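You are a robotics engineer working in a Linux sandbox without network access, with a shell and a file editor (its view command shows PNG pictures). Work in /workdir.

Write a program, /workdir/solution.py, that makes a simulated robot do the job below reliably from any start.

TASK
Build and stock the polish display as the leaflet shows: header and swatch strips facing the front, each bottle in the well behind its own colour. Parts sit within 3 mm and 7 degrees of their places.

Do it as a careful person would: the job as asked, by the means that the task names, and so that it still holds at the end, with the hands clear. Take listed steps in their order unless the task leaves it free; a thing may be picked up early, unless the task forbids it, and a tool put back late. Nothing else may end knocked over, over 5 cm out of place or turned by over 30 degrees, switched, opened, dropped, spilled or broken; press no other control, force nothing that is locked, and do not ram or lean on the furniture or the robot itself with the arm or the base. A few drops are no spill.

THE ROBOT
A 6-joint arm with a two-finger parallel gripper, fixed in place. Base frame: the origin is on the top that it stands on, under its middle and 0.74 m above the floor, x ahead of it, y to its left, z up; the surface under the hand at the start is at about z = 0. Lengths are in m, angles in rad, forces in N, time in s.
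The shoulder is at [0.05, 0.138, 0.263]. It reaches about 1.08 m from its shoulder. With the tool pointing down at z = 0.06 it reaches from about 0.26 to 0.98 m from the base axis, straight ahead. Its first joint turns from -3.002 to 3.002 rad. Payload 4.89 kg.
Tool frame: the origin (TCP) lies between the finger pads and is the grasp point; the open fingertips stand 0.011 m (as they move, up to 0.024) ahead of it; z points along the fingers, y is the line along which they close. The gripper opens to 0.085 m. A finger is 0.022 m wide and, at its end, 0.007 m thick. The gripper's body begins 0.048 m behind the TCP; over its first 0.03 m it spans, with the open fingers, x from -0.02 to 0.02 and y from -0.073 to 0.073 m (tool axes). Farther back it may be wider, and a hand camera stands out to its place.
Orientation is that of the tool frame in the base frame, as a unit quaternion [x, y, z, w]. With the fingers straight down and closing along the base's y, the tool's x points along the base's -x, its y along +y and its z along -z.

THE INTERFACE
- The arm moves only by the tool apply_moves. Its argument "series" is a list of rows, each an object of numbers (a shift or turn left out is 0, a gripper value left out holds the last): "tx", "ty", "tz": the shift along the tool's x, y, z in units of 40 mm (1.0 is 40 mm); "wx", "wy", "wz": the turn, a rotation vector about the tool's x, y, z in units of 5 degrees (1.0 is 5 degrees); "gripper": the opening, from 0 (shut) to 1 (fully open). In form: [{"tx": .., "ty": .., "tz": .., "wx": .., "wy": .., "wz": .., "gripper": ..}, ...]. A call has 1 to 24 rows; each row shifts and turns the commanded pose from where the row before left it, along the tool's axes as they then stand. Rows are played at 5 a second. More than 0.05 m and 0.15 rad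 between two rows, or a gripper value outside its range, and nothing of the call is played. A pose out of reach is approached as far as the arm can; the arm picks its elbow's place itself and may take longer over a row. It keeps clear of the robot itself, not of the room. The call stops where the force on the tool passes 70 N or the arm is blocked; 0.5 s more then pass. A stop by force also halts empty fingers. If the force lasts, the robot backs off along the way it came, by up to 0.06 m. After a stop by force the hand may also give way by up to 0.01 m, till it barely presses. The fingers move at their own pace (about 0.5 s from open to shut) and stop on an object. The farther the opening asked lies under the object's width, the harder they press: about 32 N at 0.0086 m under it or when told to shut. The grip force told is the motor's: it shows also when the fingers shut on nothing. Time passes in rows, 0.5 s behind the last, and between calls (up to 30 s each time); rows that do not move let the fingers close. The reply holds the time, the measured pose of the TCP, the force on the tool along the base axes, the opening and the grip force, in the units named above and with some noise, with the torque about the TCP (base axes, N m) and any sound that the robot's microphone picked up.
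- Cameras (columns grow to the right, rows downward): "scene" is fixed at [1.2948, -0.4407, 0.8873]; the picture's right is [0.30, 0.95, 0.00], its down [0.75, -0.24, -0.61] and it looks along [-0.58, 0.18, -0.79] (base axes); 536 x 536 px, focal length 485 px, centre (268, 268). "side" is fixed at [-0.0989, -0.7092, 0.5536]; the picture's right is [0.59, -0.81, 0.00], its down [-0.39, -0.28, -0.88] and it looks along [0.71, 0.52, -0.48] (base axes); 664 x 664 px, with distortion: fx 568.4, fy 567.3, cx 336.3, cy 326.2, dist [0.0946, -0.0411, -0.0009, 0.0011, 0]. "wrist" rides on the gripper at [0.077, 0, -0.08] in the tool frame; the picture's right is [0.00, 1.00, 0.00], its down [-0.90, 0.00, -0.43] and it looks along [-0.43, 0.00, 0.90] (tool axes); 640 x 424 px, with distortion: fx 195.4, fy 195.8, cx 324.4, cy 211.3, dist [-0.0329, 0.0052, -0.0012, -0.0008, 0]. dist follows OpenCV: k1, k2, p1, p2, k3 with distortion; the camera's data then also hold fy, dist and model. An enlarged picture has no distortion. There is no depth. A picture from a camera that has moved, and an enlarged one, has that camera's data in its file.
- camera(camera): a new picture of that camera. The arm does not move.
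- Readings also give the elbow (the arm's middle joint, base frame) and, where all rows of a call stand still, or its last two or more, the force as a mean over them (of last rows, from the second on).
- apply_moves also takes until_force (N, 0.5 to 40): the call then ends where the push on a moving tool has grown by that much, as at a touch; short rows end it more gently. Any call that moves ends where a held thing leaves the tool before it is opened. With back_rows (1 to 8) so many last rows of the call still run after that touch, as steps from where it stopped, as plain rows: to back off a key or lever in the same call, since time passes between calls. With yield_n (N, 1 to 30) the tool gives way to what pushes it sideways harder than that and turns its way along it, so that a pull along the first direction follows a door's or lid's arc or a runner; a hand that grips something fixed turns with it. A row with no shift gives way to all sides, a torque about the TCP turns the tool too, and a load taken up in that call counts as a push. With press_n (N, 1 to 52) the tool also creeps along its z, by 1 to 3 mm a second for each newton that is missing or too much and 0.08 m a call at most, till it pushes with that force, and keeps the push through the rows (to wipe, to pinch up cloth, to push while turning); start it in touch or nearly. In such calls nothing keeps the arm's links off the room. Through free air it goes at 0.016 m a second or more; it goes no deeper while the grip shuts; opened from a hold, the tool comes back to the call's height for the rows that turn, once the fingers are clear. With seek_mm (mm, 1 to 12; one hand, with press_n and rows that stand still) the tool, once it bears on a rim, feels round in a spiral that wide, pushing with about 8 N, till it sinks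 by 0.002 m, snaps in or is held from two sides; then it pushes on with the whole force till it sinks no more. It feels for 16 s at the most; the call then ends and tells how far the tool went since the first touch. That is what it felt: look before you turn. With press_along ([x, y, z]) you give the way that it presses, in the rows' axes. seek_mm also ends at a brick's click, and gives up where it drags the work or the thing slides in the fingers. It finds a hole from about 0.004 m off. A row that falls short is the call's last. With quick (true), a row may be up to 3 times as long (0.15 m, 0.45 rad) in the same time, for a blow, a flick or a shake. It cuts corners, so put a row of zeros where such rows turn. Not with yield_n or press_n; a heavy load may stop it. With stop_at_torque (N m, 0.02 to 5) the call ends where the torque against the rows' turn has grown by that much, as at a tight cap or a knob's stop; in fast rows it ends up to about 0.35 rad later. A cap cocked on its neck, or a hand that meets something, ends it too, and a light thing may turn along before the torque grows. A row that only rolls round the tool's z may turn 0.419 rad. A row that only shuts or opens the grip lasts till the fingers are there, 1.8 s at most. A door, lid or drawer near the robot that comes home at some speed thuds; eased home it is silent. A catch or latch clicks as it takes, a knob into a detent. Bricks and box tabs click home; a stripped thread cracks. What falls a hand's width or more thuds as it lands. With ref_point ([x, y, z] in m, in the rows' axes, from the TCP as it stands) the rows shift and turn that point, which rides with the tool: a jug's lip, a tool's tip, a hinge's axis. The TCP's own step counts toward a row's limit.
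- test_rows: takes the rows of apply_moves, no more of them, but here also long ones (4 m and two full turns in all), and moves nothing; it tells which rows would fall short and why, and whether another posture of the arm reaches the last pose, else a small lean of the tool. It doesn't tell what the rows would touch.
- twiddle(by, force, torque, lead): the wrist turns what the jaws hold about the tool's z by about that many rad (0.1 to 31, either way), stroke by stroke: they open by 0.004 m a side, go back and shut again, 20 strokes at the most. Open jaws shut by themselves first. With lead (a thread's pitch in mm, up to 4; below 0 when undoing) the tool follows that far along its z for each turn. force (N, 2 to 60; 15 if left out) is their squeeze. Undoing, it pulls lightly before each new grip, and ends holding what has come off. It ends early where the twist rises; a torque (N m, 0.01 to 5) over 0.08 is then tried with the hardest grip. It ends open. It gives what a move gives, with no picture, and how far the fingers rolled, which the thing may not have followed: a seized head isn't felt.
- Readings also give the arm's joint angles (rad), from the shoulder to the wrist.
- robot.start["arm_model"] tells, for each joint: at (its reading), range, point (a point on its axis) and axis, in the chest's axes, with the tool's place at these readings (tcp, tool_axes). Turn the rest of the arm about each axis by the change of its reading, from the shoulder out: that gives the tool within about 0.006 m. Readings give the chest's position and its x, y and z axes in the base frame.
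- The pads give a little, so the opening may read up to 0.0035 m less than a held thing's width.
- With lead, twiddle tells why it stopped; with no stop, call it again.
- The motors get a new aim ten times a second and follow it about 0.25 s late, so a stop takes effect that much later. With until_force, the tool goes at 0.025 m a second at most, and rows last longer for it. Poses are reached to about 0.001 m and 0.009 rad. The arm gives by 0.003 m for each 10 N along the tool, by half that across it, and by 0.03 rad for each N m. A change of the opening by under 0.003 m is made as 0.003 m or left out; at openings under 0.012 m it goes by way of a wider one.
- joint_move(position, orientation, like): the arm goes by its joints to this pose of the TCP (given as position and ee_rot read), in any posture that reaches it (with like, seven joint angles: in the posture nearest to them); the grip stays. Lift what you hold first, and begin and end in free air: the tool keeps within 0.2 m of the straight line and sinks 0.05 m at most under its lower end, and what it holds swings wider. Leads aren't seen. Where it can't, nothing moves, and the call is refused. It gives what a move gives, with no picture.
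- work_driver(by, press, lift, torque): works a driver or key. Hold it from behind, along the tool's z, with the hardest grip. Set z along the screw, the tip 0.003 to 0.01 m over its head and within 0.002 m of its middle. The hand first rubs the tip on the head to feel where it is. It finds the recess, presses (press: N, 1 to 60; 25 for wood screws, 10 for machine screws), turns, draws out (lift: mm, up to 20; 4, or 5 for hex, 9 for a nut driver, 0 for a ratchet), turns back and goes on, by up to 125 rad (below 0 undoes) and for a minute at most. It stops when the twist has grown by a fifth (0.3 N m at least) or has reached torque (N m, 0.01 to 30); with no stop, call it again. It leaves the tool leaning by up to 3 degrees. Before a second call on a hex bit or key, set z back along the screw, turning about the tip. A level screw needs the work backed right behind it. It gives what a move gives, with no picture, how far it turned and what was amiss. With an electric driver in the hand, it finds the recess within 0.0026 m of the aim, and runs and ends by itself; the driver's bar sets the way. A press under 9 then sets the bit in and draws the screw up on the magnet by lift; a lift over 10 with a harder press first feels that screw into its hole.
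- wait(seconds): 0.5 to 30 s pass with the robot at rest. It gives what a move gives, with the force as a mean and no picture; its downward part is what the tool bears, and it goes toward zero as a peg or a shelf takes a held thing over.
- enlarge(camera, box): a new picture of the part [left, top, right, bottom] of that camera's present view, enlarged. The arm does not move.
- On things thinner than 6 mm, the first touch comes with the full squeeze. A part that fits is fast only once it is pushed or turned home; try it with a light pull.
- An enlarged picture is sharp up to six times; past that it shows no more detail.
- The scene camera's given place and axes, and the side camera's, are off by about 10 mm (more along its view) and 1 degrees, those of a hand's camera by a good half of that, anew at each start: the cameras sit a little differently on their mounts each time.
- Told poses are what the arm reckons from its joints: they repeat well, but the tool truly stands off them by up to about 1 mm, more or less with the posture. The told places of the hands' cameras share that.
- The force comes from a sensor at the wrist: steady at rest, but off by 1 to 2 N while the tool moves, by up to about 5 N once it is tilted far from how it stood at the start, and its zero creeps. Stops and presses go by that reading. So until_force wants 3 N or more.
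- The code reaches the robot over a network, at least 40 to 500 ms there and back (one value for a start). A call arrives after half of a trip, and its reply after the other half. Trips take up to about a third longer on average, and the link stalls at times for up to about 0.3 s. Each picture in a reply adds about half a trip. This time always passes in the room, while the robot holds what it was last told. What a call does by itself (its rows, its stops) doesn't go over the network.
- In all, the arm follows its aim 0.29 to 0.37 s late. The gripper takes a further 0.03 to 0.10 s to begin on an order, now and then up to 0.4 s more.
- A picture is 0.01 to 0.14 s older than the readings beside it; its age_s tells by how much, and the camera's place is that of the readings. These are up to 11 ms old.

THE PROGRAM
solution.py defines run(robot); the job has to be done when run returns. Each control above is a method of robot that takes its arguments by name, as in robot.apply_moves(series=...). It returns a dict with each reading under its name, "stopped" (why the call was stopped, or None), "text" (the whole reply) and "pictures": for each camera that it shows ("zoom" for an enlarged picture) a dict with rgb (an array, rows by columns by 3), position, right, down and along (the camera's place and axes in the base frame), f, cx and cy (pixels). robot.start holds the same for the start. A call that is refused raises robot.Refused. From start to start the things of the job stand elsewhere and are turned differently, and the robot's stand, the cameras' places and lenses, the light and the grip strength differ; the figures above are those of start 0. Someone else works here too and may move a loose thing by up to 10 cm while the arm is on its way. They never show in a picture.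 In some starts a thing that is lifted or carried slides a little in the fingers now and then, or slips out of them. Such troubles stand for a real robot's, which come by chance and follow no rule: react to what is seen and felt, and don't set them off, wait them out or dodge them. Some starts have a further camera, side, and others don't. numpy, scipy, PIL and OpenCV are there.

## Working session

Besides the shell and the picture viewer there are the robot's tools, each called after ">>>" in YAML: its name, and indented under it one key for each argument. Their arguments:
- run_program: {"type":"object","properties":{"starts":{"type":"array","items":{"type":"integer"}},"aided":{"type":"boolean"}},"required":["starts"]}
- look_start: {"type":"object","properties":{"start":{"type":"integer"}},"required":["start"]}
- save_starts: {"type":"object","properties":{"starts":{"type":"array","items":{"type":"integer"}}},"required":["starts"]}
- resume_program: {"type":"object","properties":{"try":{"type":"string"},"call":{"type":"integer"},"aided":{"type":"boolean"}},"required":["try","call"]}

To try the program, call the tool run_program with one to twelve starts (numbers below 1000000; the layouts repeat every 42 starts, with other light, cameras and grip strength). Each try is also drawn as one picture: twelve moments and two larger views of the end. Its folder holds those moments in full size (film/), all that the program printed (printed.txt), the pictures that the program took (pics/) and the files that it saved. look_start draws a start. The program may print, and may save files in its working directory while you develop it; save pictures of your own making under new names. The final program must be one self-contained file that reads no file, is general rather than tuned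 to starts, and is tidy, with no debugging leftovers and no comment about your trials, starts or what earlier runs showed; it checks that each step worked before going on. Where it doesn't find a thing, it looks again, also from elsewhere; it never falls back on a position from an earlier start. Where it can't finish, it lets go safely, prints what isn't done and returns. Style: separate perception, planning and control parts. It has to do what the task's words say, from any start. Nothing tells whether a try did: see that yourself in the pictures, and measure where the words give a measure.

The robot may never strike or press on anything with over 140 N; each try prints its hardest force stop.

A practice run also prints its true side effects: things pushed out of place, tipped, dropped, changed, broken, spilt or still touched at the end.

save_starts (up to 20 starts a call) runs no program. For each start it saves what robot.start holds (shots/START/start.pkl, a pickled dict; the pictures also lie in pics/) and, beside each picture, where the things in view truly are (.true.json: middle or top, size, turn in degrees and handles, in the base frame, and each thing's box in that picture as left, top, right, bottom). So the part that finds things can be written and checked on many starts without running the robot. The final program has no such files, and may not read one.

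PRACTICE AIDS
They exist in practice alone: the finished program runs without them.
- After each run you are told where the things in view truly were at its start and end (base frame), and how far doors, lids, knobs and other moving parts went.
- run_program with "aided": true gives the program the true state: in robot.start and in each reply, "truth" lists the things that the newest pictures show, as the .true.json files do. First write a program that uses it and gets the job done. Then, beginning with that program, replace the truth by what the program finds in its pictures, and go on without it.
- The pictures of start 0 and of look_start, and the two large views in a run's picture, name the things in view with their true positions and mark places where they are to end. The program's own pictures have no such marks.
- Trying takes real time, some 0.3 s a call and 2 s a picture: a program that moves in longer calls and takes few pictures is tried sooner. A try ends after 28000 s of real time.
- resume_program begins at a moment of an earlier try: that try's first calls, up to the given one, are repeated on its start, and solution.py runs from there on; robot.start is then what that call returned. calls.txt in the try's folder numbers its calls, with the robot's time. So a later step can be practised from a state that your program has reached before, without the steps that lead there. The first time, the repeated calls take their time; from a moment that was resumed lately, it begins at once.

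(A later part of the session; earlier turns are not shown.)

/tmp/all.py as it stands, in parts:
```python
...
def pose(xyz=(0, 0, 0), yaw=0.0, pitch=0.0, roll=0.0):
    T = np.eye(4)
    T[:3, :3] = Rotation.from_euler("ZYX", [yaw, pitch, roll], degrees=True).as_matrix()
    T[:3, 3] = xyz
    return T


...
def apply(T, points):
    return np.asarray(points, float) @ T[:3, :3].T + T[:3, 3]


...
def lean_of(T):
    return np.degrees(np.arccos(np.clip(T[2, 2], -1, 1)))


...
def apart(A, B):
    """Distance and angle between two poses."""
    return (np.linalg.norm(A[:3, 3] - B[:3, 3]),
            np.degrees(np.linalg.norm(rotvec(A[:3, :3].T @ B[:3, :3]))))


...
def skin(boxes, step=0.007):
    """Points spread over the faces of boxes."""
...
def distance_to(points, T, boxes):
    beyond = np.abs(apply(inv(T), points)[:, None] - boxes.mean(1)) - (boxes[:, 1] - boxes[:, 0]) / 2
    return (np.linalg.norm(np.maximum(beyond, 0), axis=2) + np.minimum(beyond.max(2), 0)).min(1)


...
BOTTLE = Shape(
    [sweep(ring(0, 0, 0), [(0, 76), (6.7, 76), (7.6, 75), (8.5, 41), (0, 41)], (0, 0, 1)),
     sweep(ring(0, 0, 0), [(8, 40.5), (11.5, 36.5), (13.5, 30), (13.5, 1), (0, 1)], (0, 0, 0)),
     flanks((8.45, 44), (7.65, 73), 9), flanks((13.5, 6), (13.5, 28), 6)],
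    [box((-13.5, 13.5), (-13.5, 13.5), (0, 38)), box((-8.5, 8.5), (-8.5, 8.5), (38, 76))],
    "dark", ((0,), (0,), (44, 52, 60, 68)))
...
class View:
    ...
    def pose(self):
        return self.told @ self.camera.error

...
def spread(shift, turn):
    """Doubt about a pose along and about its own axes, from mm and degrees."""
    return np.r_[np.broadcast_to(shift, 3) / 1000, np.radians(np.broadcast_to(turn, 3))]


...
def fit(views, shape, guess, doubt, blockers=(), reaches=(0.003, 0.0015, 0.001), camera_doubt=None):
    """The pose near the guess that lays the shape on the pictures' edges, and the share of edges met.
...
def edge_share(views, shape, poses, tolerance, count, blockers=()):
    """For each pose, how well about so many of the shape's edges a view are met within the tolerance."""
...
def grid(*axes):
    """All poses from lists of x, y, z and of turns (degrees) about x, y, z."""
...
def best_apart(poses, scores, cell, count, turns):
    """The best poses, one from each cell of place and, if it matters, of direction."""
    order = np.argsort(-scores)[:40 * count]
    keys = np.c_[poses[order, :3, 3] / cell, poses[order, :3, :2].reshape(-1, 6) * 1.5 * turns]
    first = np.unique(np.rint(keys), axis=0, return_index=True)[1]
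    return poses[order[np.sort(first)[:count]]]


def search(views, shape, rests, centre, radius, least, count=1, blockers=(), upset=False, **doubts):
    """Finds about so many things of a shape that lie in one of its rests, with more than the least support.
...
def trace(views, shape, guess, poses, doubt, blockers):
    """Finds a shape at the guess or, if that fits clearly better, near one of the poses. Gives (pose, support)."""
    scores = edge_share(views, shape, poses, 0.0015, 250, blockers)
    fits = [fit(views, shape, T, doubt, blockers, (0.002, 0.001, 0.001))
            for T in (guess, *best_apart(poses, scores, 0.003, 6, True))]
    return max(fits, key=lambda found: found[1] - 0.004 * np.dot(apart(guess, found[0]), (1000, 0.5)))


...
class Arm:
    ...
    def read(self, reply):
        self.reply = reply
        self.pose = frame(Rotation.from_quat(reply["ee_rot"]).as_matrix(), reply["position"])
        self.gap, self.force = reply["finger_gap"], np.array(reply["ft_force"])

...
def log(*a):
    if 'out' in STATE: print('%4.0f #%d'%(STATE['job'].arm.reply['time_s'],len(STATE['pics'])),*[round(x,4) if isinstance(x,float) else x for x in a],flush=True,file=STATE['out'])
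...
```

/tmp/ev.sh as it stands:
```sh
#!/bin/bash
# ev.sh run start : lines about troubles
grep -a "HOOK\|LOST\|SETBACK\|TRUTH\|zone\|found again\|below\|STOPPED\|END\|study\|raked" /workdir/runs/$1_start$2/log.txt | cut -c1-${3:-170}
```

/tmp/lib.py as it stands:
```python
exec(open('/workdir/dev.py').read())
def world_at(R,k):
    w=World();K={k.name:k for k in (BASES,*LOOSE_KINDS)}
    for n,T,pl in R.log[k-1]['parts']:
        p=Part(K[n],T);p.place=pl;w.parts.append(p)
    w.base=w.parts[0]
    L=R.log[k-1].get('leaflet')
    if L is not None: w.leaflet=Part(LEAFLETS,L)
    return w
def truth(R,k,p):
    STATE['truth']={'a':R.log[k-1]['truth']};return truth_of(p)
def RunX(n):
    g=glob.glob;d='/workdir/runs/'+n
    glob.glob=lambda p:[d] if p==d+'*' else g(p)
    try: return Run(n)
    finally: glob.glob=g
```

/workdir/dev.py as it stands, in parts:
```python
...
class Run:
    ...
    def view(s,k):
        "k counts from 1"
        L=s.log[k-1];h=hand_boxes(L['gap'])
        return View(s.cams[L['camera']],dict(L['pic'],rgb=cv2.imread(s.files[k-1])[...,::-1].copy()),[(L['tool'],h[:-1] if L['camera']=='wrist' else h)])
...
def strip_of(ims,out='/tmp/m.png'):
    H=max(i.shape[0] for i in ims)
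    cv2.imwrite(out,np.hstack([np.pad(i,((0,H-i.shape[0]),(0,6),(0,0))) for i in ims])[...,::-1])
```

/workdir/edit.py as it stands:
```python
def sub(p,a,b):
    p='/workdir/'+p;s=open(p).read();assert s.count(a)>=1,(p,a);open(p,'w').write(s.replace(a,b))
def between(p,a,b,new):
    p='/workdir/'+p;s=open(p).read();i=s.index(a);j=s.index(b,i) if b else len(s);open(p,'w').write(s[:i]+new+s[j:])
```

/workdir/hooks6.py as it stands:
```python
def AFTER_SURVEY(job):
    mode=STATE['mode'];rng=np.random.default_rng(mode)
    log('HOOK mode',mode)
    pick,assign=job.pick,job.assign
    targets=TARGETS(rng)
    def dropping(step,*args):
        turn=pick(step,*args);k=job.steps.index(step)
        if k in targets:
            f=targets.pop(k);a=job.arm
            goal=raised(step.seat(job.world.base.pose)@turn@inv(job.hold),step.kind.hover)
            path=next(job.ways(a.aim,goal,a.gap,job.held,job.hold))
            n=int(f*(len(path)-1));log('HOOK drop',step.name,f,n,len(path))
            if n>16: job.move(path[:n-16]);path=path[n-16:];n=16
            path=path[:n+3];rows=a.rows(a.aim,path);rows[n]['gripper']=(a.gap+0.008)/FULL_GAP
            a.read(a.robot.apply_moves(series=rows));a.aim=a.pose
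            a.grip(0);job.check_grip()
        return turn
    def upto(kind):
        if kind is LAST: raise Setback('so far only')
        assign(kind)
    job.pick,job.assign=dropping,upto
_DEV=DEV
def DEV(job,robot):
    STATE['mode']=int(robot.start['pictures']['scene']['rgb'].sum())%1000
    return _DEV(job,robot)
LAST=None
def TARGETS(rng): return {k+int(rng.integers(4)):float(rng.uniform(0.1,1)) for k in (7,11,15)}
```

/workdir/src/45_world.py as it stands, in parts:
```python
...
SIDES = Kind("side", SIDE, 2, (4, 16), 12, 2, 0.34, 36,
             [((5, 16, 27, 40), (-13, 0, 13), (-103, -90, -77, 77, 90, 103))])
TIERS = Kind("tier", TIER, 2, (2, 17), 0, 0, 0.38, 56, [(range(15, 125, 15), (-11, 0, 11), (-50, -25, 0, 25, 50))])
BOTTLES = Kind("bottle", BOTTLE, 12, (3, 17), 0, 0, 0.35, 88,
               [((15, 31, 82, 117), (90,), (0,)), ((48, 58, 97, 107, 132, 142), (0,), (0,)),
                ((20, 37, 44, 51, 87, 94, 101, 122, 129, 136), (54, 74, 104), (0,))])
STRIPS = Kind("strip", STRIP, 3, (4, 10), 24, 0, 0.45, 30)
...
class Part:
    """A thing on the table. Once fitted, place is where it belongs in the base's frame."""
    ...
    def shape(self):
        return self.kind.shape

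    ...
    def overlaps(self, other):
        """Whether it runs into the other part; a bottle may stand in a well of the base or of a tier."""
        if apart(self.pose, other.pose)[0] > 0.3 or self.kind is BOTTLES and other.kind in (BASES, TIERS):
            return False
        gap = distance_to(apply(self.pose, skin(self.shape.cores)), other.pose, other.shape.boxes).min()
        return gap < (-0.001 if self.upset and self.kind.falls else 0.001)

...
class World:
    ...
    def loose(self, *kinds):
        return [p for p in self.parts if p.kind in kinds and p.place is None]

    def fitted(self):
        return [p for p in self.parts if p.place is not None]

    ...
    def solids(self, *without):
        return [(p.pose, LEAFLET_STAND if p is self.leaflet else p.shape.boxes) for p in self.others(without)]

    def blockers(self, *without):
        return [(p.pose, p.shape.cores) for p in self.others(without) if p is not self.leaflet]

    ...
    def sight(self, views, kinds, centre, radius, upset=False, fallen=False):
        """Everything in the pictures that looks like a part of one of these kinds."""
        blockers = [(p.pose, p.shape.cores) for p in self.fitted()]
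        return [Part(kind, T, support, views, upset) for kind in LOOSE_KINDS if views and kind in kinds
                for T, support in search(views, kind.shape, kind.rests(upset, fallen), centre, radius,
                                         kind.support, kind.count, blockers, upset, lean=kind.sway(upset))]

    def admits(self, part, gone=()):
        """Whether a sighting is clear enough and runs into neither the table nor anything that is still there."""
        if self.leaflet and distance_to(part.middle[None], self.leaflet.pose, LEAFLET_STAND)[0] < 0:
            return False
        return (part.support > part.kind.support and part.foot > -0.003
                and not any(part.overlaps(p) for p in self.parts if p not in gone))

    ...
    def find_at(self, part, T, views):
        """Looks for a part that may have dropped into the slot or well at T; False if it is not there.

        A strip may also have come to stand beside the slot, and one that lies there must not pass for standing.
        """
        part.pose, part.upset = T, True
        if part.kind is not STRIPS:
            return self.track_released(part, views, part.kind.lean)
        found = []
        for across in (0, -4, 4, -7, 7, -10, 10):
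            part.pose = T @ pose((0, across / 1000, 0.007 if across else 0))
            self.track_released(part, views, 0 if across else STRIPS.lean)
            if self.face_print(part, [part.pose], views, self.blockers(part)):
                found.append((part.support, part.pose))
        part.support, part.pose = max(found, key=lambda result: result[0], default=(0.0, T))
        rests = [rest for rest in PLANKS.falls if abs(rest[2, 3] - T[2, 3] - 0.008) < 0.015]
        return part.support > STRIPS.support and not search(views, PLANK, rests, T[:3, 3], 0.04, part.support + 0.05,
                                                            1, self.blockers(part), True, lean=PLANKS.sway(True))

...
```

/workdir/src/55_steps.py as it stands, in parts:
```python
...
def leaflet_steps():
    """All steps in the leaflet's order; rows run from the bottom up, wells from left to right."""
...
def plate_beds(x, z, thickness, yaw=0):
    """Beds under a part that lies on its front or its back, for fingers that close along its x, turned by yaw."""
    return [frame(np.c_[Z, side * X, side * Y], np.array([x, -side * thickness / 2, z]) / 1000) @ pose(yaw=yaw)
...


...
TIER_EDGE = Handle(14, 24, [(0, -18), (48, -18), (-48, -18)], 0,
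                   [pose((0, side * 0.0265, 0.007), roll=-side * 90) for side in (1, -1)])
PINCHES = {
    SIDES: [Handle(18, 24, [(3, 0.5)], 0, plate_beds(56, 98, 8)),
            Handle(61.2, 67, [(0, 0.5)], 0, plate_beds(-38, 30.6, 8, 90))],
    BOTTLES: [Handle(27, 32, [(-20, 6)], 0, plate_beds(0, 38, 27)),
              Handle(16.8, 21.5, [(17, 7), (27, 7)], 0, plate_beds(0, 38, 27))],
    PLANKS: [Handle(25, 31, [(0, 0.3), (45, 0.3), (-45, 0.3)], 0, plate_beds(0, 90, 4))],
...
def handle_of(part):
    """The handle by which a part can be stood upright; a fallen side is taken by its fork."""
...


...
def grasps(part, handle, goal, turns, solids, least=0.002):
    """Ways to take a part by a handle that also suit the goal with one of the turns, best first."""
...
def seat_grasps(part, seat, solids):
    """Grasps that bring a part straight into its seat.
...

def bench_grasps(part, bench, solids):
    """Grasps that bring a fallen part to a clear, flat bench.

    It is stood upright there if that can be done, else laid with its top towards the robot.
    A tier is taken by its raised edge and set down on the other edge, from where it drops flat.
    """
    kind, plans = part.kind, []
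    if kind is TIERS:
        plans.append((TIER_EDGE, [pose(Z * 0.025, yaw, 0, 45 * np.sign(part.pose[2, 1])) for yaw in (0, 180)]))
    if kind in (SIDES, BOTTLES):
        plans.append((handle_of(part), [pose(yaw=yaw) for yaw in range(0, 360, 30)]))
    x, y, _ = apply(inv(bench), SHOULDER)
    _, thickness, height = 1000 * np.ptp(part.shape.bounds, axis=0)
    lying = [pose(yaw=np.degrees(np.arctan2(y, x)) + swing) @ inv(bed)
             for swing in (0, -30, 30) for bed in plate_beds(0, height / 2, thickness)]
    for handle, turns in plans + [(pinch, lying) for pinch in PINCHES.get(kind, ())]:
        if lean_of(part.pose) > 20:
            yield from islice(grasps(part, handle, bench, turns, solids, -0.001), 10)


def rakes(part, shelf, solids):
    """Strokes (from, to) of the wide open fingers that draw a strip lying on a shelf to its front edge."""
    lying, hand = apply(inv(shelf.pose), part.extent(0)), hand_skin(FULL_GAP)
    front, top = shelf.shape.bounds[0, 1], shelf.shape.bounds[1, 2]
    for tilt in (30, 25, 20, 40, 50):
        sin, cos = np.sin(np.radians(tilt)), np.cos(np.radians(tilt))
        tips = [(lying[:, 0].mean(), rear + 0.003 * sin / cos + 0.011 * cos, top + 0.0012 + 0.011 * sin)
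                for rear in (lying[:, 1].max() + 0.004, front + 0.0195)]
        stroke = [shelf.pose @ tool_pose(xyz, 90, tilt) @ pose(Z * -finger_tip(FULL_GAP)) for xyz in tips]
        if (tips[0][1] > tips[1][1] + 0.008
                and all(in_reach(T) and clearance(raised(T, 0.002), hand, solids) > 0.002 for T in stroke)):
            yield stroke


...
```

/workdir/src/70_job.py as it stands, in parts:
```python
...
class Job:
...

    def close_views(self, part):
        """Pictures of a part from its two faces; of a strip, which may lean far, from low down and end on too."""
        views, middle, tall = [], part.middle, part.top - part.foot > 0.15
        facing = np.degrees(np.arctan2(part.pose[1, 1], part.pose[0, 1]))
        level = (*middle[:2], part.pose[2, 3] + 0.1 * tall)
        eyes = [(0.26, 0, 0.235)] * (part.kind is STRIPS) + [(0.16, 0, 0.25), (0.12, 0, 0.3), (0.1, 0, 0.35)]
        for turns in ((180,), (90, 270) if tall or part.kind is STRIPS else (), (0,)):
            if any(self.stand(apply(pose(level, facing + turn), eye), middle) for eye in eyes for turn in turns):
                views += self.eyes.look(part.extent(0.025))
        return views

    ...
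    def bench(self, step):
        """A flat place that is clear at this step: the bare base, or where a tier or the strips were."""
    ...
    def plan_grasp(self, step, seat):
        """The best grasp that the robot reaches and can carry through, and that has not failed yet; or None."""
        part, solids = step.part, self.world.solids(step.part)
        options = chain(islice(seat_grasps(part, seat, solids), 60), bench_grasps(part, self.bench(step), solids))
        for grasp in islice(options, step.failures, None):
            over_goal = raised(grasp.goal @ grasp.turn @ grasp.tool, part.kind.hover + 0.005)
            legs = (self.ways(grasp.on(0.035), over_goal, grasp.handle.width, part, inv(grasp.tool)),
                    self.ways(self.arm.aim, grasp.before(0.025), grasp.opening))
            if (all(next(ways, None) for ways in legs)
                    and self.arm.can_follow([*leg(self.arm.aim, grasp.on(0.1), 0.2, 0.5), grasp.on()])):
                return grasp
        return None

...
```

```bash
cd /workdir && cat > /tmp/e4.py <<'EOF'
from edit import *
between('src/55_steps.py','def bench_grasps(','def rakes(','''def bench_grasps(part, bench, seat, solids):
    """Grasps that bring a fallen part to a clear, flat bench.

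    It is stood upright there if that can be done, else laid so that it is easy to take for its seat.
    A tier is taken by its raised edge and set down on the other edge, from where it drops flat.
    """
    def take(handle, turns):
        return islice(grasps(part, handle, bench, turns, solids, -0.001), 10)

    def ease(turn):
        return len(list(islice(seat_grasps(Part(part.kind, bench @ turn), seat, solids), 12)))

    yaws = [pose(yaw=yaw) for yaw in range(0, 360, 30)]
    if part.kind is TIERS:
        yield from take(TIER_EDGE, [yaw @ pose(Z * 0.025, roll=45 * np.sign(part.pose[2, 1])) for yaw in yaws[::6]])
    if part.kind in (SIDES, BOTTLES):
        yield from take(handle_of(part), yaws)
    if part.kind in PINCHES:
        _, thickness, height = 1000 * np.ptp(part.shape.bounds, axis=0)
        lying = sorted((yaw @ inv(bed) for yaw in yaws for bed in plate_beds(0, height / 2, thickness)), key=ease)
        for pinch in PINCHES[part.kind]:
            yield from take(pinch, lying[:-7:-1])


''')
sub('src/70_job.py','''        options = chain(islice(seat_grasps(part, seat, solids), 60), bench_grasps(part, self.bench(step), solids))
''','''        options = islice(seat_grasps(part, seat, solids), 60)
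        if lean_of(part.pose) > 20:
            options = chain(options, bench_grasps(part, self.bench(step), seat, solids))
''')
sub('src/45_world.py','''        A strip may also have come to stand beside the slot, and one that lies there must not pass for standing.
        """
        part.pose, part.upset = T, True
        if part.kind is not STRIPS:
''','''        A bottle may lean far out of the well. A strip may also have come to stand beside the slot,
        and one that lies there must not pass for standing.
        """
        part.pose, part.upset = T, True
        if part.kind is BOTTLES and lean_of(T) < 20:
            leans = grid(np.arange(-3, 3) * 0.004, 0, np.arange(7) * 0.004, 0, range(0, 80, 6), 0)
            poses = np.concatenate([T @ pose(yaw=yaw) @ leans for yaw in range(0, 360, 12)])
            leaning, support = trace(views, BOTTLE, T, poses, spread(3, 4), self.blockers(part))
            if lean_of(leaning) > 8 and support > 0.45 and self.admits(Part(BOTTLES, leaning, support, upset=True), [part]):
                part.pose, part.support = leaning, support
                return True
        if part.kind is not STRIPS:
''')
EOF
PYTHONPATH=/workdir python /tmp/e4.py; cat > /tmp/d21.py <<'EOF'
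exec(open('/tmp/lib.py').read())
import re
for n in sorted(glob.glob('runs/02[78]_*')):
    n=n.split('/')[1];txt=open('runs/'+n+'/log.txt').read().splitlines();R=None;name=None
    for l in txt:
        m=re.search(r'SETBACK (bottle \d of the \w+ row)',l)
        if m:name=m.group(1)
        if ' below ' in l and name:
            k=int(re.search(r'#(\d+)',l).group(1));R=R or RunX(n)
            if R.log[k-1]['tag']!='close_views':continue
            ks=[j for j in (k-1,k) if R.log[j-1]['tag']=='close_views'];w=world_at(R,k);st=[s for s in leaflet_steps() if s.name==name][0]
            seat=w.base.pose@st.place;p=min(w.loose(BOTTLES),key=lambda p:apart(p.pose,seat)[0])
            if apart(p.pose,seat)[0]>0.005:continue
            t=time.time();T=p.pose;views=[R.view(j) for j in ks]
            leans = grid(np.arange(-3, 3) * 0.004, 0, np.arange(7) * 0.004, 0, range(0, 80, 6), 0)
            poses = np.concatenate([T @ pose(yaw=yaw) @ leans for yaw in range(0, 360, 12)])
            sc=edge_share(views,BOTTLE,poses,0.002,250,w.blockers(p))
            fits=sorted([fit(views,BOTTLE,Q,spread(3,4),w.blockers(p)) for Q in best_apart(poses,sc,0.004,12,True)],key=lambda f:-f[1])
            q=Part(BOTTLES,fits[0][0],fits[0][1],upset=True)
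            tr=[(t['name'].split()[0],t['tilt'],int(1000*np.linalg.norm(q.middle-t['centre']))) for t in R.log[k-1]['truth'] if 'bottle' in t['name'] and np.linalg.norm(apply(seat,Z*0.038)-t['centre'])<0.04]
            print(n,k,l.split(')')[1],'|',round(q.support,2),int(lean_of(q.pose)),w.admits(q,[p]),tr,'%.0fs'%(time.time()-t),flush=True)
EOF
python /tmp/d21.py
```

```text
027_start13 200  False 0.18 | 0.36 79 False [('purple', 76, 9)] 1s
027_start13 282  False 0.24 | 0.34 36 False [] 1s
027_start14 144  False 0.26 | 0.42 31 False [('orange', 75, 25)] 1s
027_start14 284  False 0.28 | 0.4 35 False [] 1s
027_start17 131  False 0.21 | 0.36 34 False [('pink', 0, 29)] 1s
027_start17 215  False 0.11 | 0.33 36 False [] 1s
027_start33 155  False 0.15 | 0.5 57 False [('yellow', 54, 1)] 1s
027_start33 197  False 0.2 | 0.4 81 True [] 1sTraceback (most recent call last):
  File "/tmp/d21.py", line 12, in <module>
    seat=w.base.pose@st.place;p=min(w.loose(BOTTLES),key=lambda p:apart(p.pose,seat)[0])
                                ~~~^^^^^^^^^^^^^^^^^^^^^^^^^^^^^^^^^^^^^^^^^^^^^^^^^^^^^
ValueError: min() iterable argument is empty
```

```bash
cd /workdir && cat > /tmp/e5.py <<'EOF'
from edit import *
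between('src/45_world.py','''        A bottle may lean far out''','''        if part.kind is not STRIPS:''','''        A strip may also have come to stand beside the slot, and one that lies there must not pass for standing.
        """
        part.pose, part.upset = T, True
''')
sub('src/45_world.py','''        gap = distance_to(apply(self.pose, skin(self.shape.cores)), other.pose, other.shape.boxes).min()
''','''        cores = self.shape.cores * ((0.3, 0.3, 1) if self.upset and self.kind is BOTTLES else 1)
        gap = distance_to(apply(self.pose, skin(cores)), other.pose, other.shape.boxes).min()
''')
EOF
PYTHONPATH=/workdir python /tmp/e5.py; cat > /tmp/d17.py <<'EOF'
exec(open('/tmp/lib.py').read())
cases=[('027',13,201),('027',29,176),('027',33,156),('028',14,145),('028',33,162),('028',13,284)]
for r,s,k in cases:
    R=RunX('%s_start%d'%(r,s));w=world_at(R,k);L=R.log[k-1];views=[R.view(k),R.view(k+1)]
    tr=[t for j in (k-1,k) for t in R.log[j]['truth'] if 'bottle' in t['name'] and not any(np.linalg.norm(p.middle-t['centre'])<0.006 for p in w.parts)]
    gone=[p for p in w.loose(BOTTLES) if p.foot>0.04]
    gone.sort(key=lambda p:-p.foot);centre=gone[0].middle
    t0=time.time();S=w.sight(views,[BOTTLES],centre,0.17,True,True);S=[p for p in S if w.admits(p,gone[:1])];S.sort(key=lambda p:-p.support)
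    print(s,k,'%.0fs'%(time.time()-t0),[(t['name'].split()[0],t['tilt']) for t in tr[:len(tr)//2 or 1]],[(round(p.support,2),int(lean_of(p.pose)),int(1000*min([np.linalg.norm(p.middle-t['centre']) for t in tr] or [0]))) for p in S[:5]],flush=True)
    if S and S[0].support>0.45:
        p=S[0];w.parts.remove(gone[0]);w.parts.append(p);st=leaflet_steps()[len(w.fitted())-1];seat=w.base.pose@st.place
        bench=w.base.pose@pose((0,-0.18,0.01))
        print('   grasps',len(list(islice(seat_grasps(p,seat,w.solids(p)),10))),len(list(islice(bench_grasps(p,bench,seat,w.solids(p)),10))))
EOF
python /tmp/d17.py
```

```text
13 201 37s [('purple', 76), ('blue', 90)] [(0.56, 89, 1), (0.37, 6, 130)]
   grasps 0 10
29 176 36s [('purple', 0)] [(0.6, 1, 1)]
   grasps 10 0
33 156 34s [('yellow', 54)] [(0.61, 54, 0), (0.39, 2, 142), (0.37, 3, 153), (0.35, 73, 125), (0.35, 97, 162)]
   grasps 0 0
14 145 26s [('orange', 31)] [(0.53, 91, 89), (0.49, 94, 162), (0.48, 59, 137), (0.45, 53, 165), (0.44, 2, 1)]
   grasps 0 0
33 162 21s [('purple', 53)] [(0.57, 52, 1), (0.53, 59, 166), (0.42, 68, 51), (0.4, 2, 137), (0.36, 103, 130)]
   grasps 10 0
13 284 21s [] [(0.41, 3, 0)]
```

```bash
cd /workdir && cat > /tmp/e6.py <<'EOF'
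from edit import *
sub('src/45_world.py','''((48, 58, 97, 107, 132, 142), (0,), (0,)),
''','''((58, 107, 142), (0,), (0,)), ((49, 98, 133), (0, 16, 33), (0,)),
''')
EOF
PYTHONPATH=/workdir python /tmp/e6.py; cat > hooks7.py <<'EOF'
LAST=BOTTLES
def TARGETS(rng):
    t={4+int(rng.integers(3)):float(rng.uniform(0.05,1))}
    t[int(rng.integers(4))]=float(rng.uniform(0.05,1))
    return t
EOF
python build.py hooks.py hooks6.py hooks7.py; python -c "import ast;ast.parse(open('solution.py').read())"
```

```text
(no output)
```

>>> run_program:
  starts: [0,2,5,7,9,10,17,36]
  aided: true

```text
start 0: the program ran to its end; ended at 449 s after 321 calls; force stops 0; side effects: none; picture: runs/029_start0/film.png
truly, at the start (base frame, m): display base middle [0.625, -0.099, 0.01], turned 8.0 degrees; stepped side middle [0.914, -0.127, 0.061], turned 4.0 degrees; display tier middle [0.977, -0.327, 0.023], turned 4.0 degrees; stepped side middle [1.017, -0.174, 0.061], turned 4.0 degrees; display tier middle [0.972, -0.244, 0.023], turned 4.0 degrees; header panel middle [0.96, -0.071, 0.065], turned 4.0 degrees; red lacquer bottle middle [0.212, -0.064, 0.042], turned 1.0 degrees; pink lacquer bottle middle [0.362, -0.079, 0.042], turned 131.0 degrees; orange lacquer bottle middle [0.296, -0.278, 0.042], turned 1.0 degrees; yellow lacquer bottle middle [0.216, -0.208, 0.042], turned 1.0 degrees; cream swatch strip middle [0.633, -0.254, 0.017], turned -1.0 degrees; purple lacquer bottle middle [0.374, -0.276, 0.042], turned 1.0 degrees; blue lacquer bottle middle [0.294, -0.206, 0.042], turned 1.0 degrees; teal lacquer bottle middle [0.214, -0.136, 0.042], turned 1.0 degrees; green lacquer bottle middle [0.292, -0.134, 0.042], turned 1.0 degrees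; silver swatch strip middle [0.631, -0.322, 0.017], turned -1.0 degrees
truly, at the end (base frame, m): display base middle [0.625, -0.099, 0.01], turned 8.0 degrees; stepped side middle [0.511, -0.087, 0.063], turned 98.0 degrees; display tier middle [0.62, -0.054, 0.097], turned 8.0 degrees; stepped side middle [0.733, -0.057, 0.063], turned 98.0 degrees; display tier middle [0.627, -0.11, 0.062], turned 8.0 degrees; header panel middle [0.96, -0.071, 0.065], turned 4.0 degrees; red lacquer bottle middle [0.212, -0.064, 0.042], turned 1.0 degrees; pink lacquer bottle middle [0.362, -0.079, 0.042], turned 131.0 degrees; orange lacquer bottle middle [0.296, -0.278, 0.042], turned 1.0 degrees; yellow lacquer bottle middle [0.216, -0.208, 0.042], turned 1.0 degrees; cream swatch strip middle [0.637, -0.183, 0.025], turned 8.0 degrees; purple lacquer bottle middle [0.374, -0.276, 0.042], turned 1.0 degrees; blue lacquer bottle middle [0.294, -0.206, 0.042], turned 1.0 degrees; teal lacquer bottle middle [0.214, -0.136, 0.042], turned 1.0 degrees; green lacquer bottle middle [0.292, -0.134, 0.042], turned 1.0 degrees; silver swatch strip middle [0.63, -0.129, 0.074], turned 8.0 degrees
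top tier: it is not in the fingers
bottom strip: it is not in the fingers
Stopped: so far only
Not done: bottle 1 of the bottom row

start 2: the program ran to its end; ended at 1153 s after 425 calls; force stops 0; side effects: none; picture: runs/029_start2/film.png
truly, at the start (base frame, m): display base middle [0.652, -0.196, 0.01], turned 2.0 degrees; stepped side middle [0.908, -0.219, 0.061], turned 5.0 degrees; display tier middle [0.975, -0.417, 0.023], turned 5.0 degrees; stepped side middle [1.012, -0.264, 0.061], turned 5.0 degrees; display tier middle [0.968, -0.335, 0.023], turned 5.0 degrees; header panel middle [0.953, -0.162, 0.065], turned 5.0 degrees; red lacquer bottle middle [0.207, -0.168, 0.042], turned 8.0 degrees; pink lacquer bottle middle [0.381, -0.144, 0.042], turned -15.0 degrees; orange lacquer bottle middle [0.312, -0.372, 0.042], turned 8.0 degrees; yellow lacquer bottle middle [0.226, -0.311, 0.042], turned 8.0 degrees; cream swatch strip middle [0.654, -0.353, 0.017], turned 1.0 degrees; purple lacquer bottle middle [0.39, -0.362, 0.042], turned 8.0 degrees; blue lacquer bottle middle [0.303, -0.3, 0.042], turned 8.0 degrees; teal lacquer bottle middle [0.216, -0.239, 0.042], turned 8.0 degrees; green lacquer bottle middle [0.294, -0.229, 0.042], turned 8.0 degrees; silver swatch strip middle [0.656, -0.421, 0.017], turned 1.0 degrees
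truly, at the end (base frame, m): display base middle [0.652, -0.196, 0.01], turned 2.0 degrees; stepped side middle [0.539, -0.171, 0.063], turned 92.0 degrees; display tier middle [0.975, -0.417, 0.023], turned 5.0 degrees; stepped side middle [0.763, -0.164, 0.063], turned 92.0 degrees; display tier middle [0.731, -0.279, 0.027], turned 4.0 degrees; header panel middle [0.953, -0.162, 0.065], turned 5.0 degrees; red lacquer bottle middle [0.207, -0.168, 0.042], turned 8.0 degrees; pink lacquer bottle middle [0.381, -0.144, 0.042], turned -15.0 degrees; orange lacquer bottle middle [0.312, -0.372, 0.042], turned 8.0 degrees; yellow lacquer bottle middle [0.226, -0.311, 0.042], turned 8.0 degrees; cream swatch strip middle [0.654, -0.353, 0.017], turned 1.0 degrees; purple lacquer bottle middle [0.39, -0.362, 0.042], turned 8.0 degrees; blue lacquer bottle middle [0.303, -0.3, 0.042], turned 8.0 degrees; teal lacquer bottle middle [0.216, -0.239, 0.042], turned 8.0 degrees; green lacquer bottle middle [0.294, -0.229, 0.042], turned 8.0 degrees; silver swatch strip middle [0.656, -0.421, 0.017], turned 1.0 degrees
middle tier: it is not in the fingers
top tier: there is no way to take it
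top tier: there is no way to take it
top tier: there is no way to take it
top tier: there is no way to take it
top tier: there is no way to take it
top tier: there is no way to take it
top tier: there is no way to take it
top tier: there is no way to take it
Stopped: strict
Not done: middle tier

start 5: the program ran to its end; ended at 419 s after 313 calls; force stops 0; side effects: none; picture: runs/029_start5/film.png
truly, at the start (base frame, m): display base middle [0.629, -0.175, 0.01], turned -2.0 degrees; stepped side middle [0.9, -0.158, 0.061], turned -7.0 degrees; display tier middle [0.929, -0.376, 0.023], turned -1.0 degrees; stepped side middle [0.992, -0.224, 0.061], turned -7.0 degrees; display tier middle [0.934, -0.284, 0.023], turned -7.0 degrees; header panel middle [0.956, -0.112, 0.065], turned -7.0 degrees; red lacquer bottle middle [0.248, -0.123, 0.042], turned -8.0 degrees; pink lacquer bottle middle [0.402, -0.143, 0.042], turned -8.0 degrees; orange lacquer bottle middle [0.296, -0.347, 0.042], turned -8.0 degrees; yellow lacquer bottle middle [0.229, -0.265, 0.042], turned -8.0 degrees; cream swatch strip middle [0.64, -0.309, 0.017], turned 0.0 degrees; purple lacquer bottle middle [0.374, -0.358, 0.042], turned -8.0 degrees; blue lacquer bottle middle [0.306, -0.276, 0.042], turned -8.0 degrees; teal lacquer bottle middle [0.238, -0.194, 0.042], turned -8.0 degrees; green lacquer bottle middle [0.315, -0.204, 0.042], turned -8.0 degrees; silver swatch strip middle [0.64, -0.377, 0.017], turned 0.0 degrees
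truly, at the end (base frame, m): display base middle [0.629, -0.175, 0.01], turned -2.0 degrees; stepped side middle [0.518, -0.144, 0.063], turned 89.0 degrees; display tier middle [0.631, -0.129, 0.097], turned -1.0 degrees; stepped side middle [0.742, -0.15, 0.063], turned 88.0 degrees; display tier middle [0.629, -0.185, 0.062], turned -2.0 degrees; header panel middle [0.956, -0.112, 0.065], turned -7.0 degrees; red lacquer bottle middle [0.248, -0.123, 0.042], turned -8.0 degrees; pink lacquer bottle middle [0.402, -0.143, 0.042], turned -8.0 degrees; orange lacquer bottle middle [0.296, -0.347, 0.042], turned -8.0 degrees; yellow lacquer bottle middle [0.229, -0.265, 0.042], turned -8.0 degrees; cream swatch strip middle [0.627, -0.26, 0.025], turned -2.0 degrees; purple lacquer bottle middle [0.374, -0.358, 0.042], turned -8.0 degrees; blue lacquer bottle middle [0.306, -0.276, 0.042], turned -8.0 degrees; teal lacquer bottle middle [0.238, -0.194, 0.042], turned -8.0 degrees; green lacquer bottle middle [0.315, -0.204, 0.042], turned -8.0 degrees; silver swatch strip middle [0.628, -0.204, 0.074], turned -2.0 degrees
right side: it is not in the fingers
bottom strip: it is not in the fingers
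Stopped: so far only
Not done: bottle 1 of the bottom row

start 7: the program ran to its end; ended at 737 s after 503 calls; force stops 0; side effects: none; picture: runs/029_start7/film.png
truly, at the start (base frame, m): display base middle [0.693, -0.161, 0.01], turned 8.0 degrees; stepped side middle [0.937, -0.17, 0.061], turned 4.0 degrees; display tier middle [1.002, -0.369, 0.023], turned 4.0 degrees; stepped side middle [1.041, -0.216, 0.061], turned 4.0 degrees; display tier middle [0.996, -0.286, 0.023], turned 4.0 degrees; header panel middle [0.983, -0.114, 0.065], turned 4.0 degrees; red lacquer bottle middle [0.266, -0.114, 0.042], turned -9.0 degrees; pink lacquer bottle middle [0.42, -0.139, 0.042], turned -9.0 degrees; orange lacquer bottle middle [0.309, -0.34, 0.042], turned -9.0 degrees; yellow lacquer bottle middle [0.243, -0.256, 0.042], turned -9.0 degrees; cream swatch strip middle [0.69, -0.309, 0.017], turned 0.0 degrees; purple lacquer bottle middle [0.386, -0.352, 0.042], turned -9.0 degrees; blue lacquer bottle middle [0.32, -0.268, 0.042], turned -9.0 degrees; teal lacquer bottle middle [0.255, -0.185, 0.042], turned -9.0 degrees; green lacquer bottle middle [0.332, -0.197, 0.042], turned -9.0 degrees; silver swatch strip middle [0.69, -0.377, 0.017], turned 0.0 degrees
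truly, at the end (base frame, m): display base middle [0.693, -0.161, 0.01], turned 8.0 degrees; stepped side middle [0.578, -0.149, 0.063], turned 98.0 degrees; display tier middle [0.686, -0.114, 0.097], turned 8.0 degrees; stepped side middle [0.8, -0.116, 0.063], turned 99.0 degrees; display tier middle [0.695, -0.17, 0.062], turned 8.0 degrees; header panel middle [0.983, -0.114, 0.065], turned 4.0 degrees; red lacquer bottle middle [0.266, -0.114, 0.042], turned -9.0 degrees; pink lacquer bottle middle [0.42, -0.139, 0.042], turned -9.0 degrees; orange lacquer bottle middle [0.309, -0.34, 0.042], turned -9.0 degrees; yellow lacquer bottle middle [0.243, -0.256, 0.042], turned -9.0 degrees; cream swatch strip middle [0.706, -0.245, 0.025], turned 8.0 degrees; purple lacquer bottle middle [0.386, -0.352, 0.042], turned -9.0 degrees; blue lacquer bottle middle [0.32, -0.268, 0.042], turned -9.0 degrees; teal lacquer bottle middle [0.255, -0.185, 0.042], turned -9.0 degrees; green lacquer bottle middle [0.332, -0.197, 0.042], turned -9.0 degrees; silver swatch strip middle [0.698, -0.189, 0.074], turned 8.0 degrees
right side: it is not in the fingers
right side: it is not in the fingers
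right side: it is not in the fingers
top tier: it is not in the fingers
top tier: it is not in the fingers
top strip: the fingers met something beside it
top strip: it is not in the fingers
top strip: it is not in the fingers
Stopped: so far only
Not done: bottle 1 of the bottom row

start 9: the program ran to its end; ended at 736 s after 265 calls; force stops 0; side effects: none; picture: runs/029_start9/film.png
truly, at the start (base frame, m): display base middle [0.567, -0.26, 0.01], turned -173.0 degrees; stepped side middle [0.874, -0.254, 0.061], turned 1.0 degrees; display tier middle [0.927, -0.457, 0.023], turned 1.0 degrees; stepped side middle [0.974, -0.306, 0.061], turned 1.0 degrees; display tier middle [0.925, -0.374, 0.023], turned 1.0 degrees; header panel middle [0.923, -0.201, 0.065], turned 1.0 degrees; red lacquer bottle middle [0.189, -0.226, 0.042], turned -3.0 degrees; pink lacquer bottle middle [0.357, -0.223, 0.042], turned 19.0 degrees; orange lacquer bottle middle [0.254, -0.446, 0.042], turned -3.0 degrees; yellow lacquer bottle middle [0.18, -0.37, 0.042], turned -3.0 degrees; cream swatch strip middle [0.567, -0.411, 0.017], turned 3.0 degrees; purple lacquer bottle middle [0.332, -0.451, 0.042], turned -3.0 degrees; blue lacquer bottle middle [0.258, -0.374, 0.042], turned -3.0 degrees; teal lacquer bottle middle [0.184, -0.298, 0.042], turned -3.0 degrees; green lacquer bottle middle [0.262, -0.302, 0.042], turned -3.0 degrees; silver swatch strip middle [0.57, -0.479, 0.017], turned 3.0 degrees
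truly, at the end (base frame, m): display base middle [0.567, -0.26, 0.01], turned -173.0 degrees; stepped side middle [0.767, -0.219, 0.015], turned 175.0 degrees; display tier middle [0.927, -0.457, 0.023], turned 1.0 degrees; stepped side middle [0.46, -0.301, 0.063], turned -83.0 degrees; display tier middle [0.925, -0.374, 0.023], turned 1.0 degrees; header panel middle [0.923, -0.201, 0.065], turned 1.0 degrees; red lacquer bottle middle [0.189, -0.226, 0.042], turned -3.0 degrees; pink lacquer bottle middle [0.357, -0.223, 0.042], turned 19.0 degrees; orange lacquer bottle middle [0.254, -0.446, 0.042], turned -3.0 degrees; yellow lacquer bottle middle [0.18, -0.37, 0.042], turned -3.0 degrees; cream swatch strip middle [0.567, -0.411, 0.017], turned 3.0 degrees; purple lacquer bottle middle [0.332, -0.451, 0.042], turned -3.0 degrees; blue lacquer bottle middle [0.258, -0.374, 0.042], turned -3.0 degrees; teal lacquer bottle middle [0.184, -0.298, 0.042], turned -3.0 degrees; green lacquer bottle middle [0.262, -0.302, 0.042], turned -3.0 degrees; silver swatch strip middle [0.57, -0.479, 0.017], turned 3.0 degrees
left side: it is not in the fingers
left side: there is no way to take it
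left side: there is no way to take it
left side: there is no way to take it
left side: there is no way to take it
left side: there is no way to take it
left side: there is no way to take it
left side: there is no way to take it
left side: there is no way to take it
Stopped: strict
Not done: left side

start 10: the program ran to its end; ended at 489 s after 377 calls; force stops 0; side effects: none; picture: runs/029_start10/film.png
truly, at the start (base frame, m): display base middle [0.636, -0.26, 0.01], turned -5.0 degrees; stepped side middle [0.897, -0.263, 0.061], turned -6.0 degrees; display tier middle [0.927, -0.47, 0.023], turned -6.0 degrees; stepped side middle [0.991, -0.325, 0.061], turned -6.0 degrees; display tier middle [0.935, -0.387, 0.023], turned -6.0 degrees; header panel middle [0.952, -0.215, 0.065], turned -6.0 degrees; red lacquer bottle middle [0.23, -0.229, 0.042], turned -4.0 degrees; pink lacquer bottle middle [0.386, -0.24, 0.042], turned -4.0 degrees; orange lacquer bottle middle [0.292, -0.45, 0.042], turned -4.0 degrees; yellow lacquer bottle middle [0.22, -0.372, 0.042], turned -4.0 degrees; cream swatch strip middle [0.642, -0.409, 0.017], turned 4.0 degrees; purple lacquer bottle middle [0.37, -0.456, 0.042], turned -4.0 degrees; blue lacquer bottle middle [0.298, -0.378, 0.042], turned -4.0 degrees; teal lacquer bottle middle [0.225, -0.301, 0.042], turned -4.0 degrees; green lacquer bottle middle [0.303, -0.306, 0.042], turned -4.0 degrees; silver swatch strip middle [0.647, -0.477, 0.017], turned 4.0 degrees
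truly, at the end (base frame, m): display base middle [0.636, -0.26, 0.01], turned -5.0 degrees; stepped side middle [0.527, -0.223, 0.063], turned 85.0 degrees; display tier middle [0.64, -0.215, 0.097], turned -5.0 degrees; stepped side middle [0.75, -0.242, 0.063], turned 85.0 degrees; display tier middle [0.636, -0.271, 0.062], turned -5.0 degrees; header panel middle [0.952, -0.215, 0.065], turned -6.0 degrees; red lacquer bottle middle [0.23, -0.229, 0.042], turned -4.0 degrees; pink lacquer bottle middle [0.386, -0.24, 0.042], turned -4.0 degrees; orange lacquer bottle middle [0.292, -0.45, 0.042], turned -4.0 degrees; yellow lacquer bottle middle [0.22, -0.372, 0.042], turned -4.0 degrees; cream swatch strip middle [0.629, -0.344, 0.025], turned -5.0 degrees; purple lacquer bottle middle [0.37, -0.456, 0.042], turned -4.0 degrees; blue lacquer bottle middle [0.298, -0.378, 0.042], turned -4.0 degrees; teal lacquer bottle middle [0.225, -0.301, 0.042], turned -4.0 degrees; green lacquer bottle middle [0.303, -0.306, 0.042], turned -4.0 degrees; silver swatch strip middle [0.635, -0.29, 0.074], turned -5.0 degrees
left side: it slid in the fingers
left side: it is not in the fingers
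middle tier: it was moved
bottom strip: it is not in the fingers
Stopped: so far only
Not done: bottle 1 of the bottom row

start 17: the program ran to its end; ended at 1301 s after 668 calls; force stops 0; side effects: none; picture: runs/029_start17/film.png
truly, at the start (base frame, m): display base middle [0.502, 0.149, 0.01], turned 47.0 degrees; stepped side middle [0.732, 0.371, 0.061], turned 45.0 degrees; display tier middle [0.91, 0.262, 0.023], turned 45.0 degrees; stepped side middle [0.84, 0.404, 0.061], turned 45.0 degrees; display tier middle [0.852, 0.321, 0.023], turned 45.0 degrees; header panel middle [0.73, 0.444, 0.065], turned 45.0 degrees; red lacquer bottle middle [0.219, -0.119, 0.042], turned 43.0 degrees; pink lacquer bottle middle [0.333, -0.013, 0.042], turned 43.0 degrees; orange lacquer bottle middle [0.424, -0.224, 0.042], turned 43.0 degrees; yellow lacquer bottle middle [0.317, -0.224, 0.042], turned 43.0 degrees; cream swatch strip middle [0.645, 0.079, 0.017], turned 46.0 degrees; purple lacquer bottle middle [0.481, -0.171, 0.042], turned 43.0 degrees; blue lacquer bottle middle [0.375, -0.171, 0.042], turned 43.0 degrees; teal lacquer bottle middle [0.268, -0.172, 0.042], turned 43.0 degrees; green lacquer bottle middle [0.325, -0.118, 0.042], turned 43.0 degrees; silver swatch strip middle [0.694, 0.032, 0.017], turned 46.0 degrees
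truly, at the end (base frame, m): display base middle [0.502, 0.149, 0.01], turned 47.0 degrees; stepped side middle [0.406, 0.087, 0.063], turned 137.0 degrees; display tier middle [0.5, 0.215, 0.079], turned 47.0 degrees; stepped side middle [0.559, 0.251, 0.063], turned 137.0 degrees; display tier middle [0.51, 0.142, 0.062], turned 47.0 degrees; header panel middle [0.73, 0.444, 0.065], turned 45.0 degrees; red lacquer bottle middle [0.219, -0.119, 0.042], turned 43.0 degrees; pink lacquer bottle middle [0.333, -0.013, 0.042], turned 43.0 degrees; orange lacquer bottle middle [0.424, -0.224, 0.042], turned 43.0 degrees; yellow lacquer bottle middle [0.317, -0.224, 0.042], turned 43.0 degrees; cream swatch strip middle [0.645, 0.079, 0.017], turned 46.0 degrees; purple lacquer bottle middle [0.481, -0.171, 0.042], turned 43.0 degrees; blue lacquer bottle middle [0.375, -0.171, 0.042], turned 43.0 degrees; teal lacquer bottle middle [0.268, -0.172, 0.042], turned 43.0 degrees; green lacquer bottle middle [0.325, -0.118, 0.042], turned 43.0 degrees; silver swatch strip middle [0.694, 0.032, 0.017], turned 46.0 degrees
middle tier: it was moved
top tier: it is not in the fingers
top tier: it needs a closer look
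Stopped: strict
Not done: top tier

start 36: the program ran to its end; ended at 910 s after 352 calls; force stops 0; side effects: none; picture: runs/029_start36/film.png
truly, at the start (base frame, m): display base middle [0.581, -0.252, 0.01], turned 9.0 degrees; stepped side middle [0.843, -0.255, 0.061], turned -4.0 degrees; display tier middle [0.88, -0.46, 0.023], turned -4.0 degrees; stepped side middle [0.94, -0.314, 0.061], turned -4.0 degrees; display tier middle [0.885, -0.378, 0.023], turned -4.0 degrees; header panel middle [0.897, -0.205, 0.065], turned -4.0 degrees; red lacquer bottle middle [0.164, -0.232, 0.042], turned -2.0 degrees; pink lacquer bottle middle [0.32, -0.239, 0.042], turned -2.0 degrees; orange lacquer bottle middle [0.233, -0.451, 0.042], turned -2.0 degrees; yellow lacquer bottle middle [0.158, -0.376, 0.042], turned -2.0 degrees; cream swatch strip middle [0.605, -0.407, 0.017], turned -1.0 degrees; purple lacquer bottle middle [0.311, -0.454, 0.042], turned -2.0 degrees; blue lacquer bottle middle [0.236, -0.379, 0.042], turned -2.0 degrees; teal lacquer bottle middle [0.161, -0.304, 0.042], turned -2.0 degrees; green lacquer bottle middle [0.239, -0.307, 0.042], turned -2.0 degrees; silver swatch strip middle [0.604, -0.475, 0.017], turned -1.0 degrees
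truly, at the end (base frame, m): display base middle [0.581, -0.252, 0.01], turned 9.0 degrees; stepped side middle [0.466, -0.242, 0.063], turned 100.0 degrees; display tier middle [0.88, -0.46, 0.023], turned -4.0 degrees; stepped side middle [0.809, -0.235, 0.067], turned 23.0 degrees; display tier middle [0.885, -0.378, 0.023], turned -4.0 degrees; header panel middle [0.897, -0.193, 0.064], turned -4.0 degrees; red lacquer bottle middle [0.164, -0.232, 0.042], turned -2.0 degrees; pink lacquer bottle middle [0.32, -0.239, 0.042], turned -2.0 degrees; orange lacquer bottle middle [0.233, -0.451, 0.042], turned -2.0 degrees; yellow lacquer bottle middle [0.158, -0.376, 0.042], turned -2.0 degrees; cream swatch strip middle [0.605, -0.407, 0.017], turned -1.0 degrees; purple lacquer bottle middle [0.311, -0.454, 0.042], turned -2.0 degrees; blue lacquer bottle middle [0.236, -0.379, 0.042], turned -2.0 degrees; teal lacquer bottle middle [0.161, -0.304, 0.042], turned -2.0 degrees; green lacquer bottle middle [0.239, -0.307, 0.042], turned -2.0 degrees; silver swatch strip middle [0.604, -0.475, 0.017], turned -1.0 degrees
left side: it is not in the fingers
right side: it is not in the fingers
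right side: it is not in the fingers
Stopped: strict
Not done: right side
```

```bash
cd /workdir; for s in 2 9 17 36; do echo "== $s"; /tmp/ev.sh 029 $s 150 | grep -av "^.*zone.*\[\]$" | sed -n 2,12p; done; cat > /tmp/d19.py <<'EOF'
exec(open('/tmp/lib.py').read())
import re
ims=[]
for n in ('029_start2','029_start9','029_start17','029_start36'):
    k=[int(re.search(r'#(\d+)',l).group(1)) for l in open('runs/'+n+'/log.txt',errors='ignore') if 'SETBACK' in l and 'no way' not in l][-1]
    R=RunX(n);ks=[j for j in range(k+1,min(k+12,len(R.log))) if R.log[j-1]['tag']=='scan'][:2];print(n,ks)
    ims.append(np.vstack([cv2.resize(R.view(j).rgb,(470,400)) for j in ks]))
strip_of(ims)
EOF
python /tmp/d19.py
```

```text
== 2
 242 #56 HOOK drop middle tier 0.7319 11 17
 250 #56   LOST at (652.7 -205.8 115.2 | 1.7 0.2 -0.4) 0.0 None
 254 #56 SETBACK middle tier it is not in the fingers (645.8 -205.6 191.3 | 2.1 -19.9 179.5) 0.0612
 258 #56     TRUTH elsewhere display tier [0.731, -0.279, 0.027] 4.0 180
 258 #56     TRUTH tilt display tier [0.731, -0.279, 0.027] 4.0 180
 263 #58   below (0.8 -1.8 1.3 | 0.9 2.1 2.3) False 0.1
 358 #64 zone [ 0.66 -0.33 -0.  ] ['tier'] [('tier', 0.4)]
 442 #68 zone [ 0.98 -0.28 -0.  ] ['tier'] [('tier', 0.5)]
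 483 #70 zone [ 0.65 -0.05 -0.  ] ['tier'] [('tier', 0.39)]
 531 #74   study tier (465.3 -236.7 47.0 | -78.6 -7.3 56.2) 0.1792 True None
 543 #76 zone [ 0.32 -0.01 -0.  ] ['tier'] [('tier', 0.41), ('tier', 0.4)]
== 9
 144 #32 HOOK drop left side 0.6633 33 51
 158 #32   LOST at (728.8 -279.8 105.0 | -159.9 -0.2 -0.1) 0.0 None
 161 #32 SETBACK left side it is not in the fingers (713.1 -285.9 251.9 | -159.9 -0.1 179.9) 0.022
 166 #32     TRUTH elsewhere stepped side [0.767, -0.219, 0.015] 175.0 90
 166 #32     TRUTH tilt stepped side [0.767, -0.219, 0.015] 175.0 90
 171 #34 zone [ 0.73 -0.28  0.16] ['side'] [('side', 0.55)]
 200 #38   study side (762.2 -275.7 15.5 | 175.2 10.1 90.0) 0.572 True None
 200 #38   found again side (762.2 -275.7 15.5 | 175.2 10.1 90.0) 0.57 None None
 200 #38 SETBACK left side there is no way to take it (619.2 -140.4 183.3 | -99.8 -1.9 179.9) 0.022
 226 #40 zone [ 0.77 -0.22  0.02] ['side'] [('side', 0.49)]
 259 #44   study side (762.1 -275.6 15.6 | 175.2 10.1 90.1) 0.5661 True None
== 17
 167 #51     TRUTH elsewhere display tier [0.77, 0.371, 0.023] 47.0 0
 167 #52 SETBACK middle tier it was moved (852.5 321.2 76.6 | 45.0 0.0 180.0) 0.0612
 175 #54 zone [0.85 0.32 0.02] ['tier'] [('tier', 0.51), ('tier', 0.47)]
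 185 #58   study tier (770.9 371.0 16.5 | 47.4 -0.0 -0.3) 0.5844 True None
 185 #58   found again tier (770.9 371.0 16.5 | 47.4 -0.0 -0.3) 0.58 None None
 234 #74 HOOK drop top tier 0.8281 13 17
 241 #74   LOST at (482.2 180.9 143.9 | 47.2 0.1 -0.2) 0.0 None
 244 #74 SETBACK top tier it is not in the fingers (481.6 181.0 216.8 | 47.1 0.2 179.7) 0.0616
 247 #74     TRUTH elsewhere display tier [0.643, 0.249, 0.061] 47.0 18
 247 #74     TRUTH tilt display tier [0.643, 0.249, 0.061] 47.0 18
 250 #76   below (-0.1 0.3 0.6 | -0.0 -0.3 0.3) False 0.1
== 36
 178 #44 HOOK drop left side 0.2558 7 31
 184 #44   LOST at (665.8 -246.4 102.7 | -3.7 -0.3 -0.1) 0.0 None
 187 #44 SETBACK left side it is not in the fingers (668.2 -246.1 248.6 | -3.7 -5.3 -179.9) 0.022
 190 #44     TRUTH elsewhere stepped side [0.784, -0.251, 0.073] -2.0 11
 190 #44     TRUTH tilt stepped side [0.784, -0.251, 0.073] -2.0 11
 195 #46 zone [ 0.67 -0.25  0.16] ['side'] [('side', 0.5)]
 220 #50   study side (773.3 -250.0 16.1 | -2.3 11.4 0.3) 0.5508 True None
 220 #50   found again side (773.3 -250.0 16.1 | -2.3 11.4 0.3) 0.55 None None
 278 #63   LOST at (939.7 -312.6 32.8 | -3.6 -0.0 0.4) 0.0 stopped in row 4: the held thing left the tool; the commanded pose is now the measured one
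 281 #63 SETBACK right side it is not in the fingers (939.6 -313.2 178.2 | -3.7 -10.2 -179.6) 0.022
 290 #65   below (0.5 -0.9 0.4 | -0.3 -0.1 -0.7) True 0.47
029_start2 [59, 60]
029_start9 [33, 34]
029_start17 [178, 179]
029_start36 [70, 71]
```

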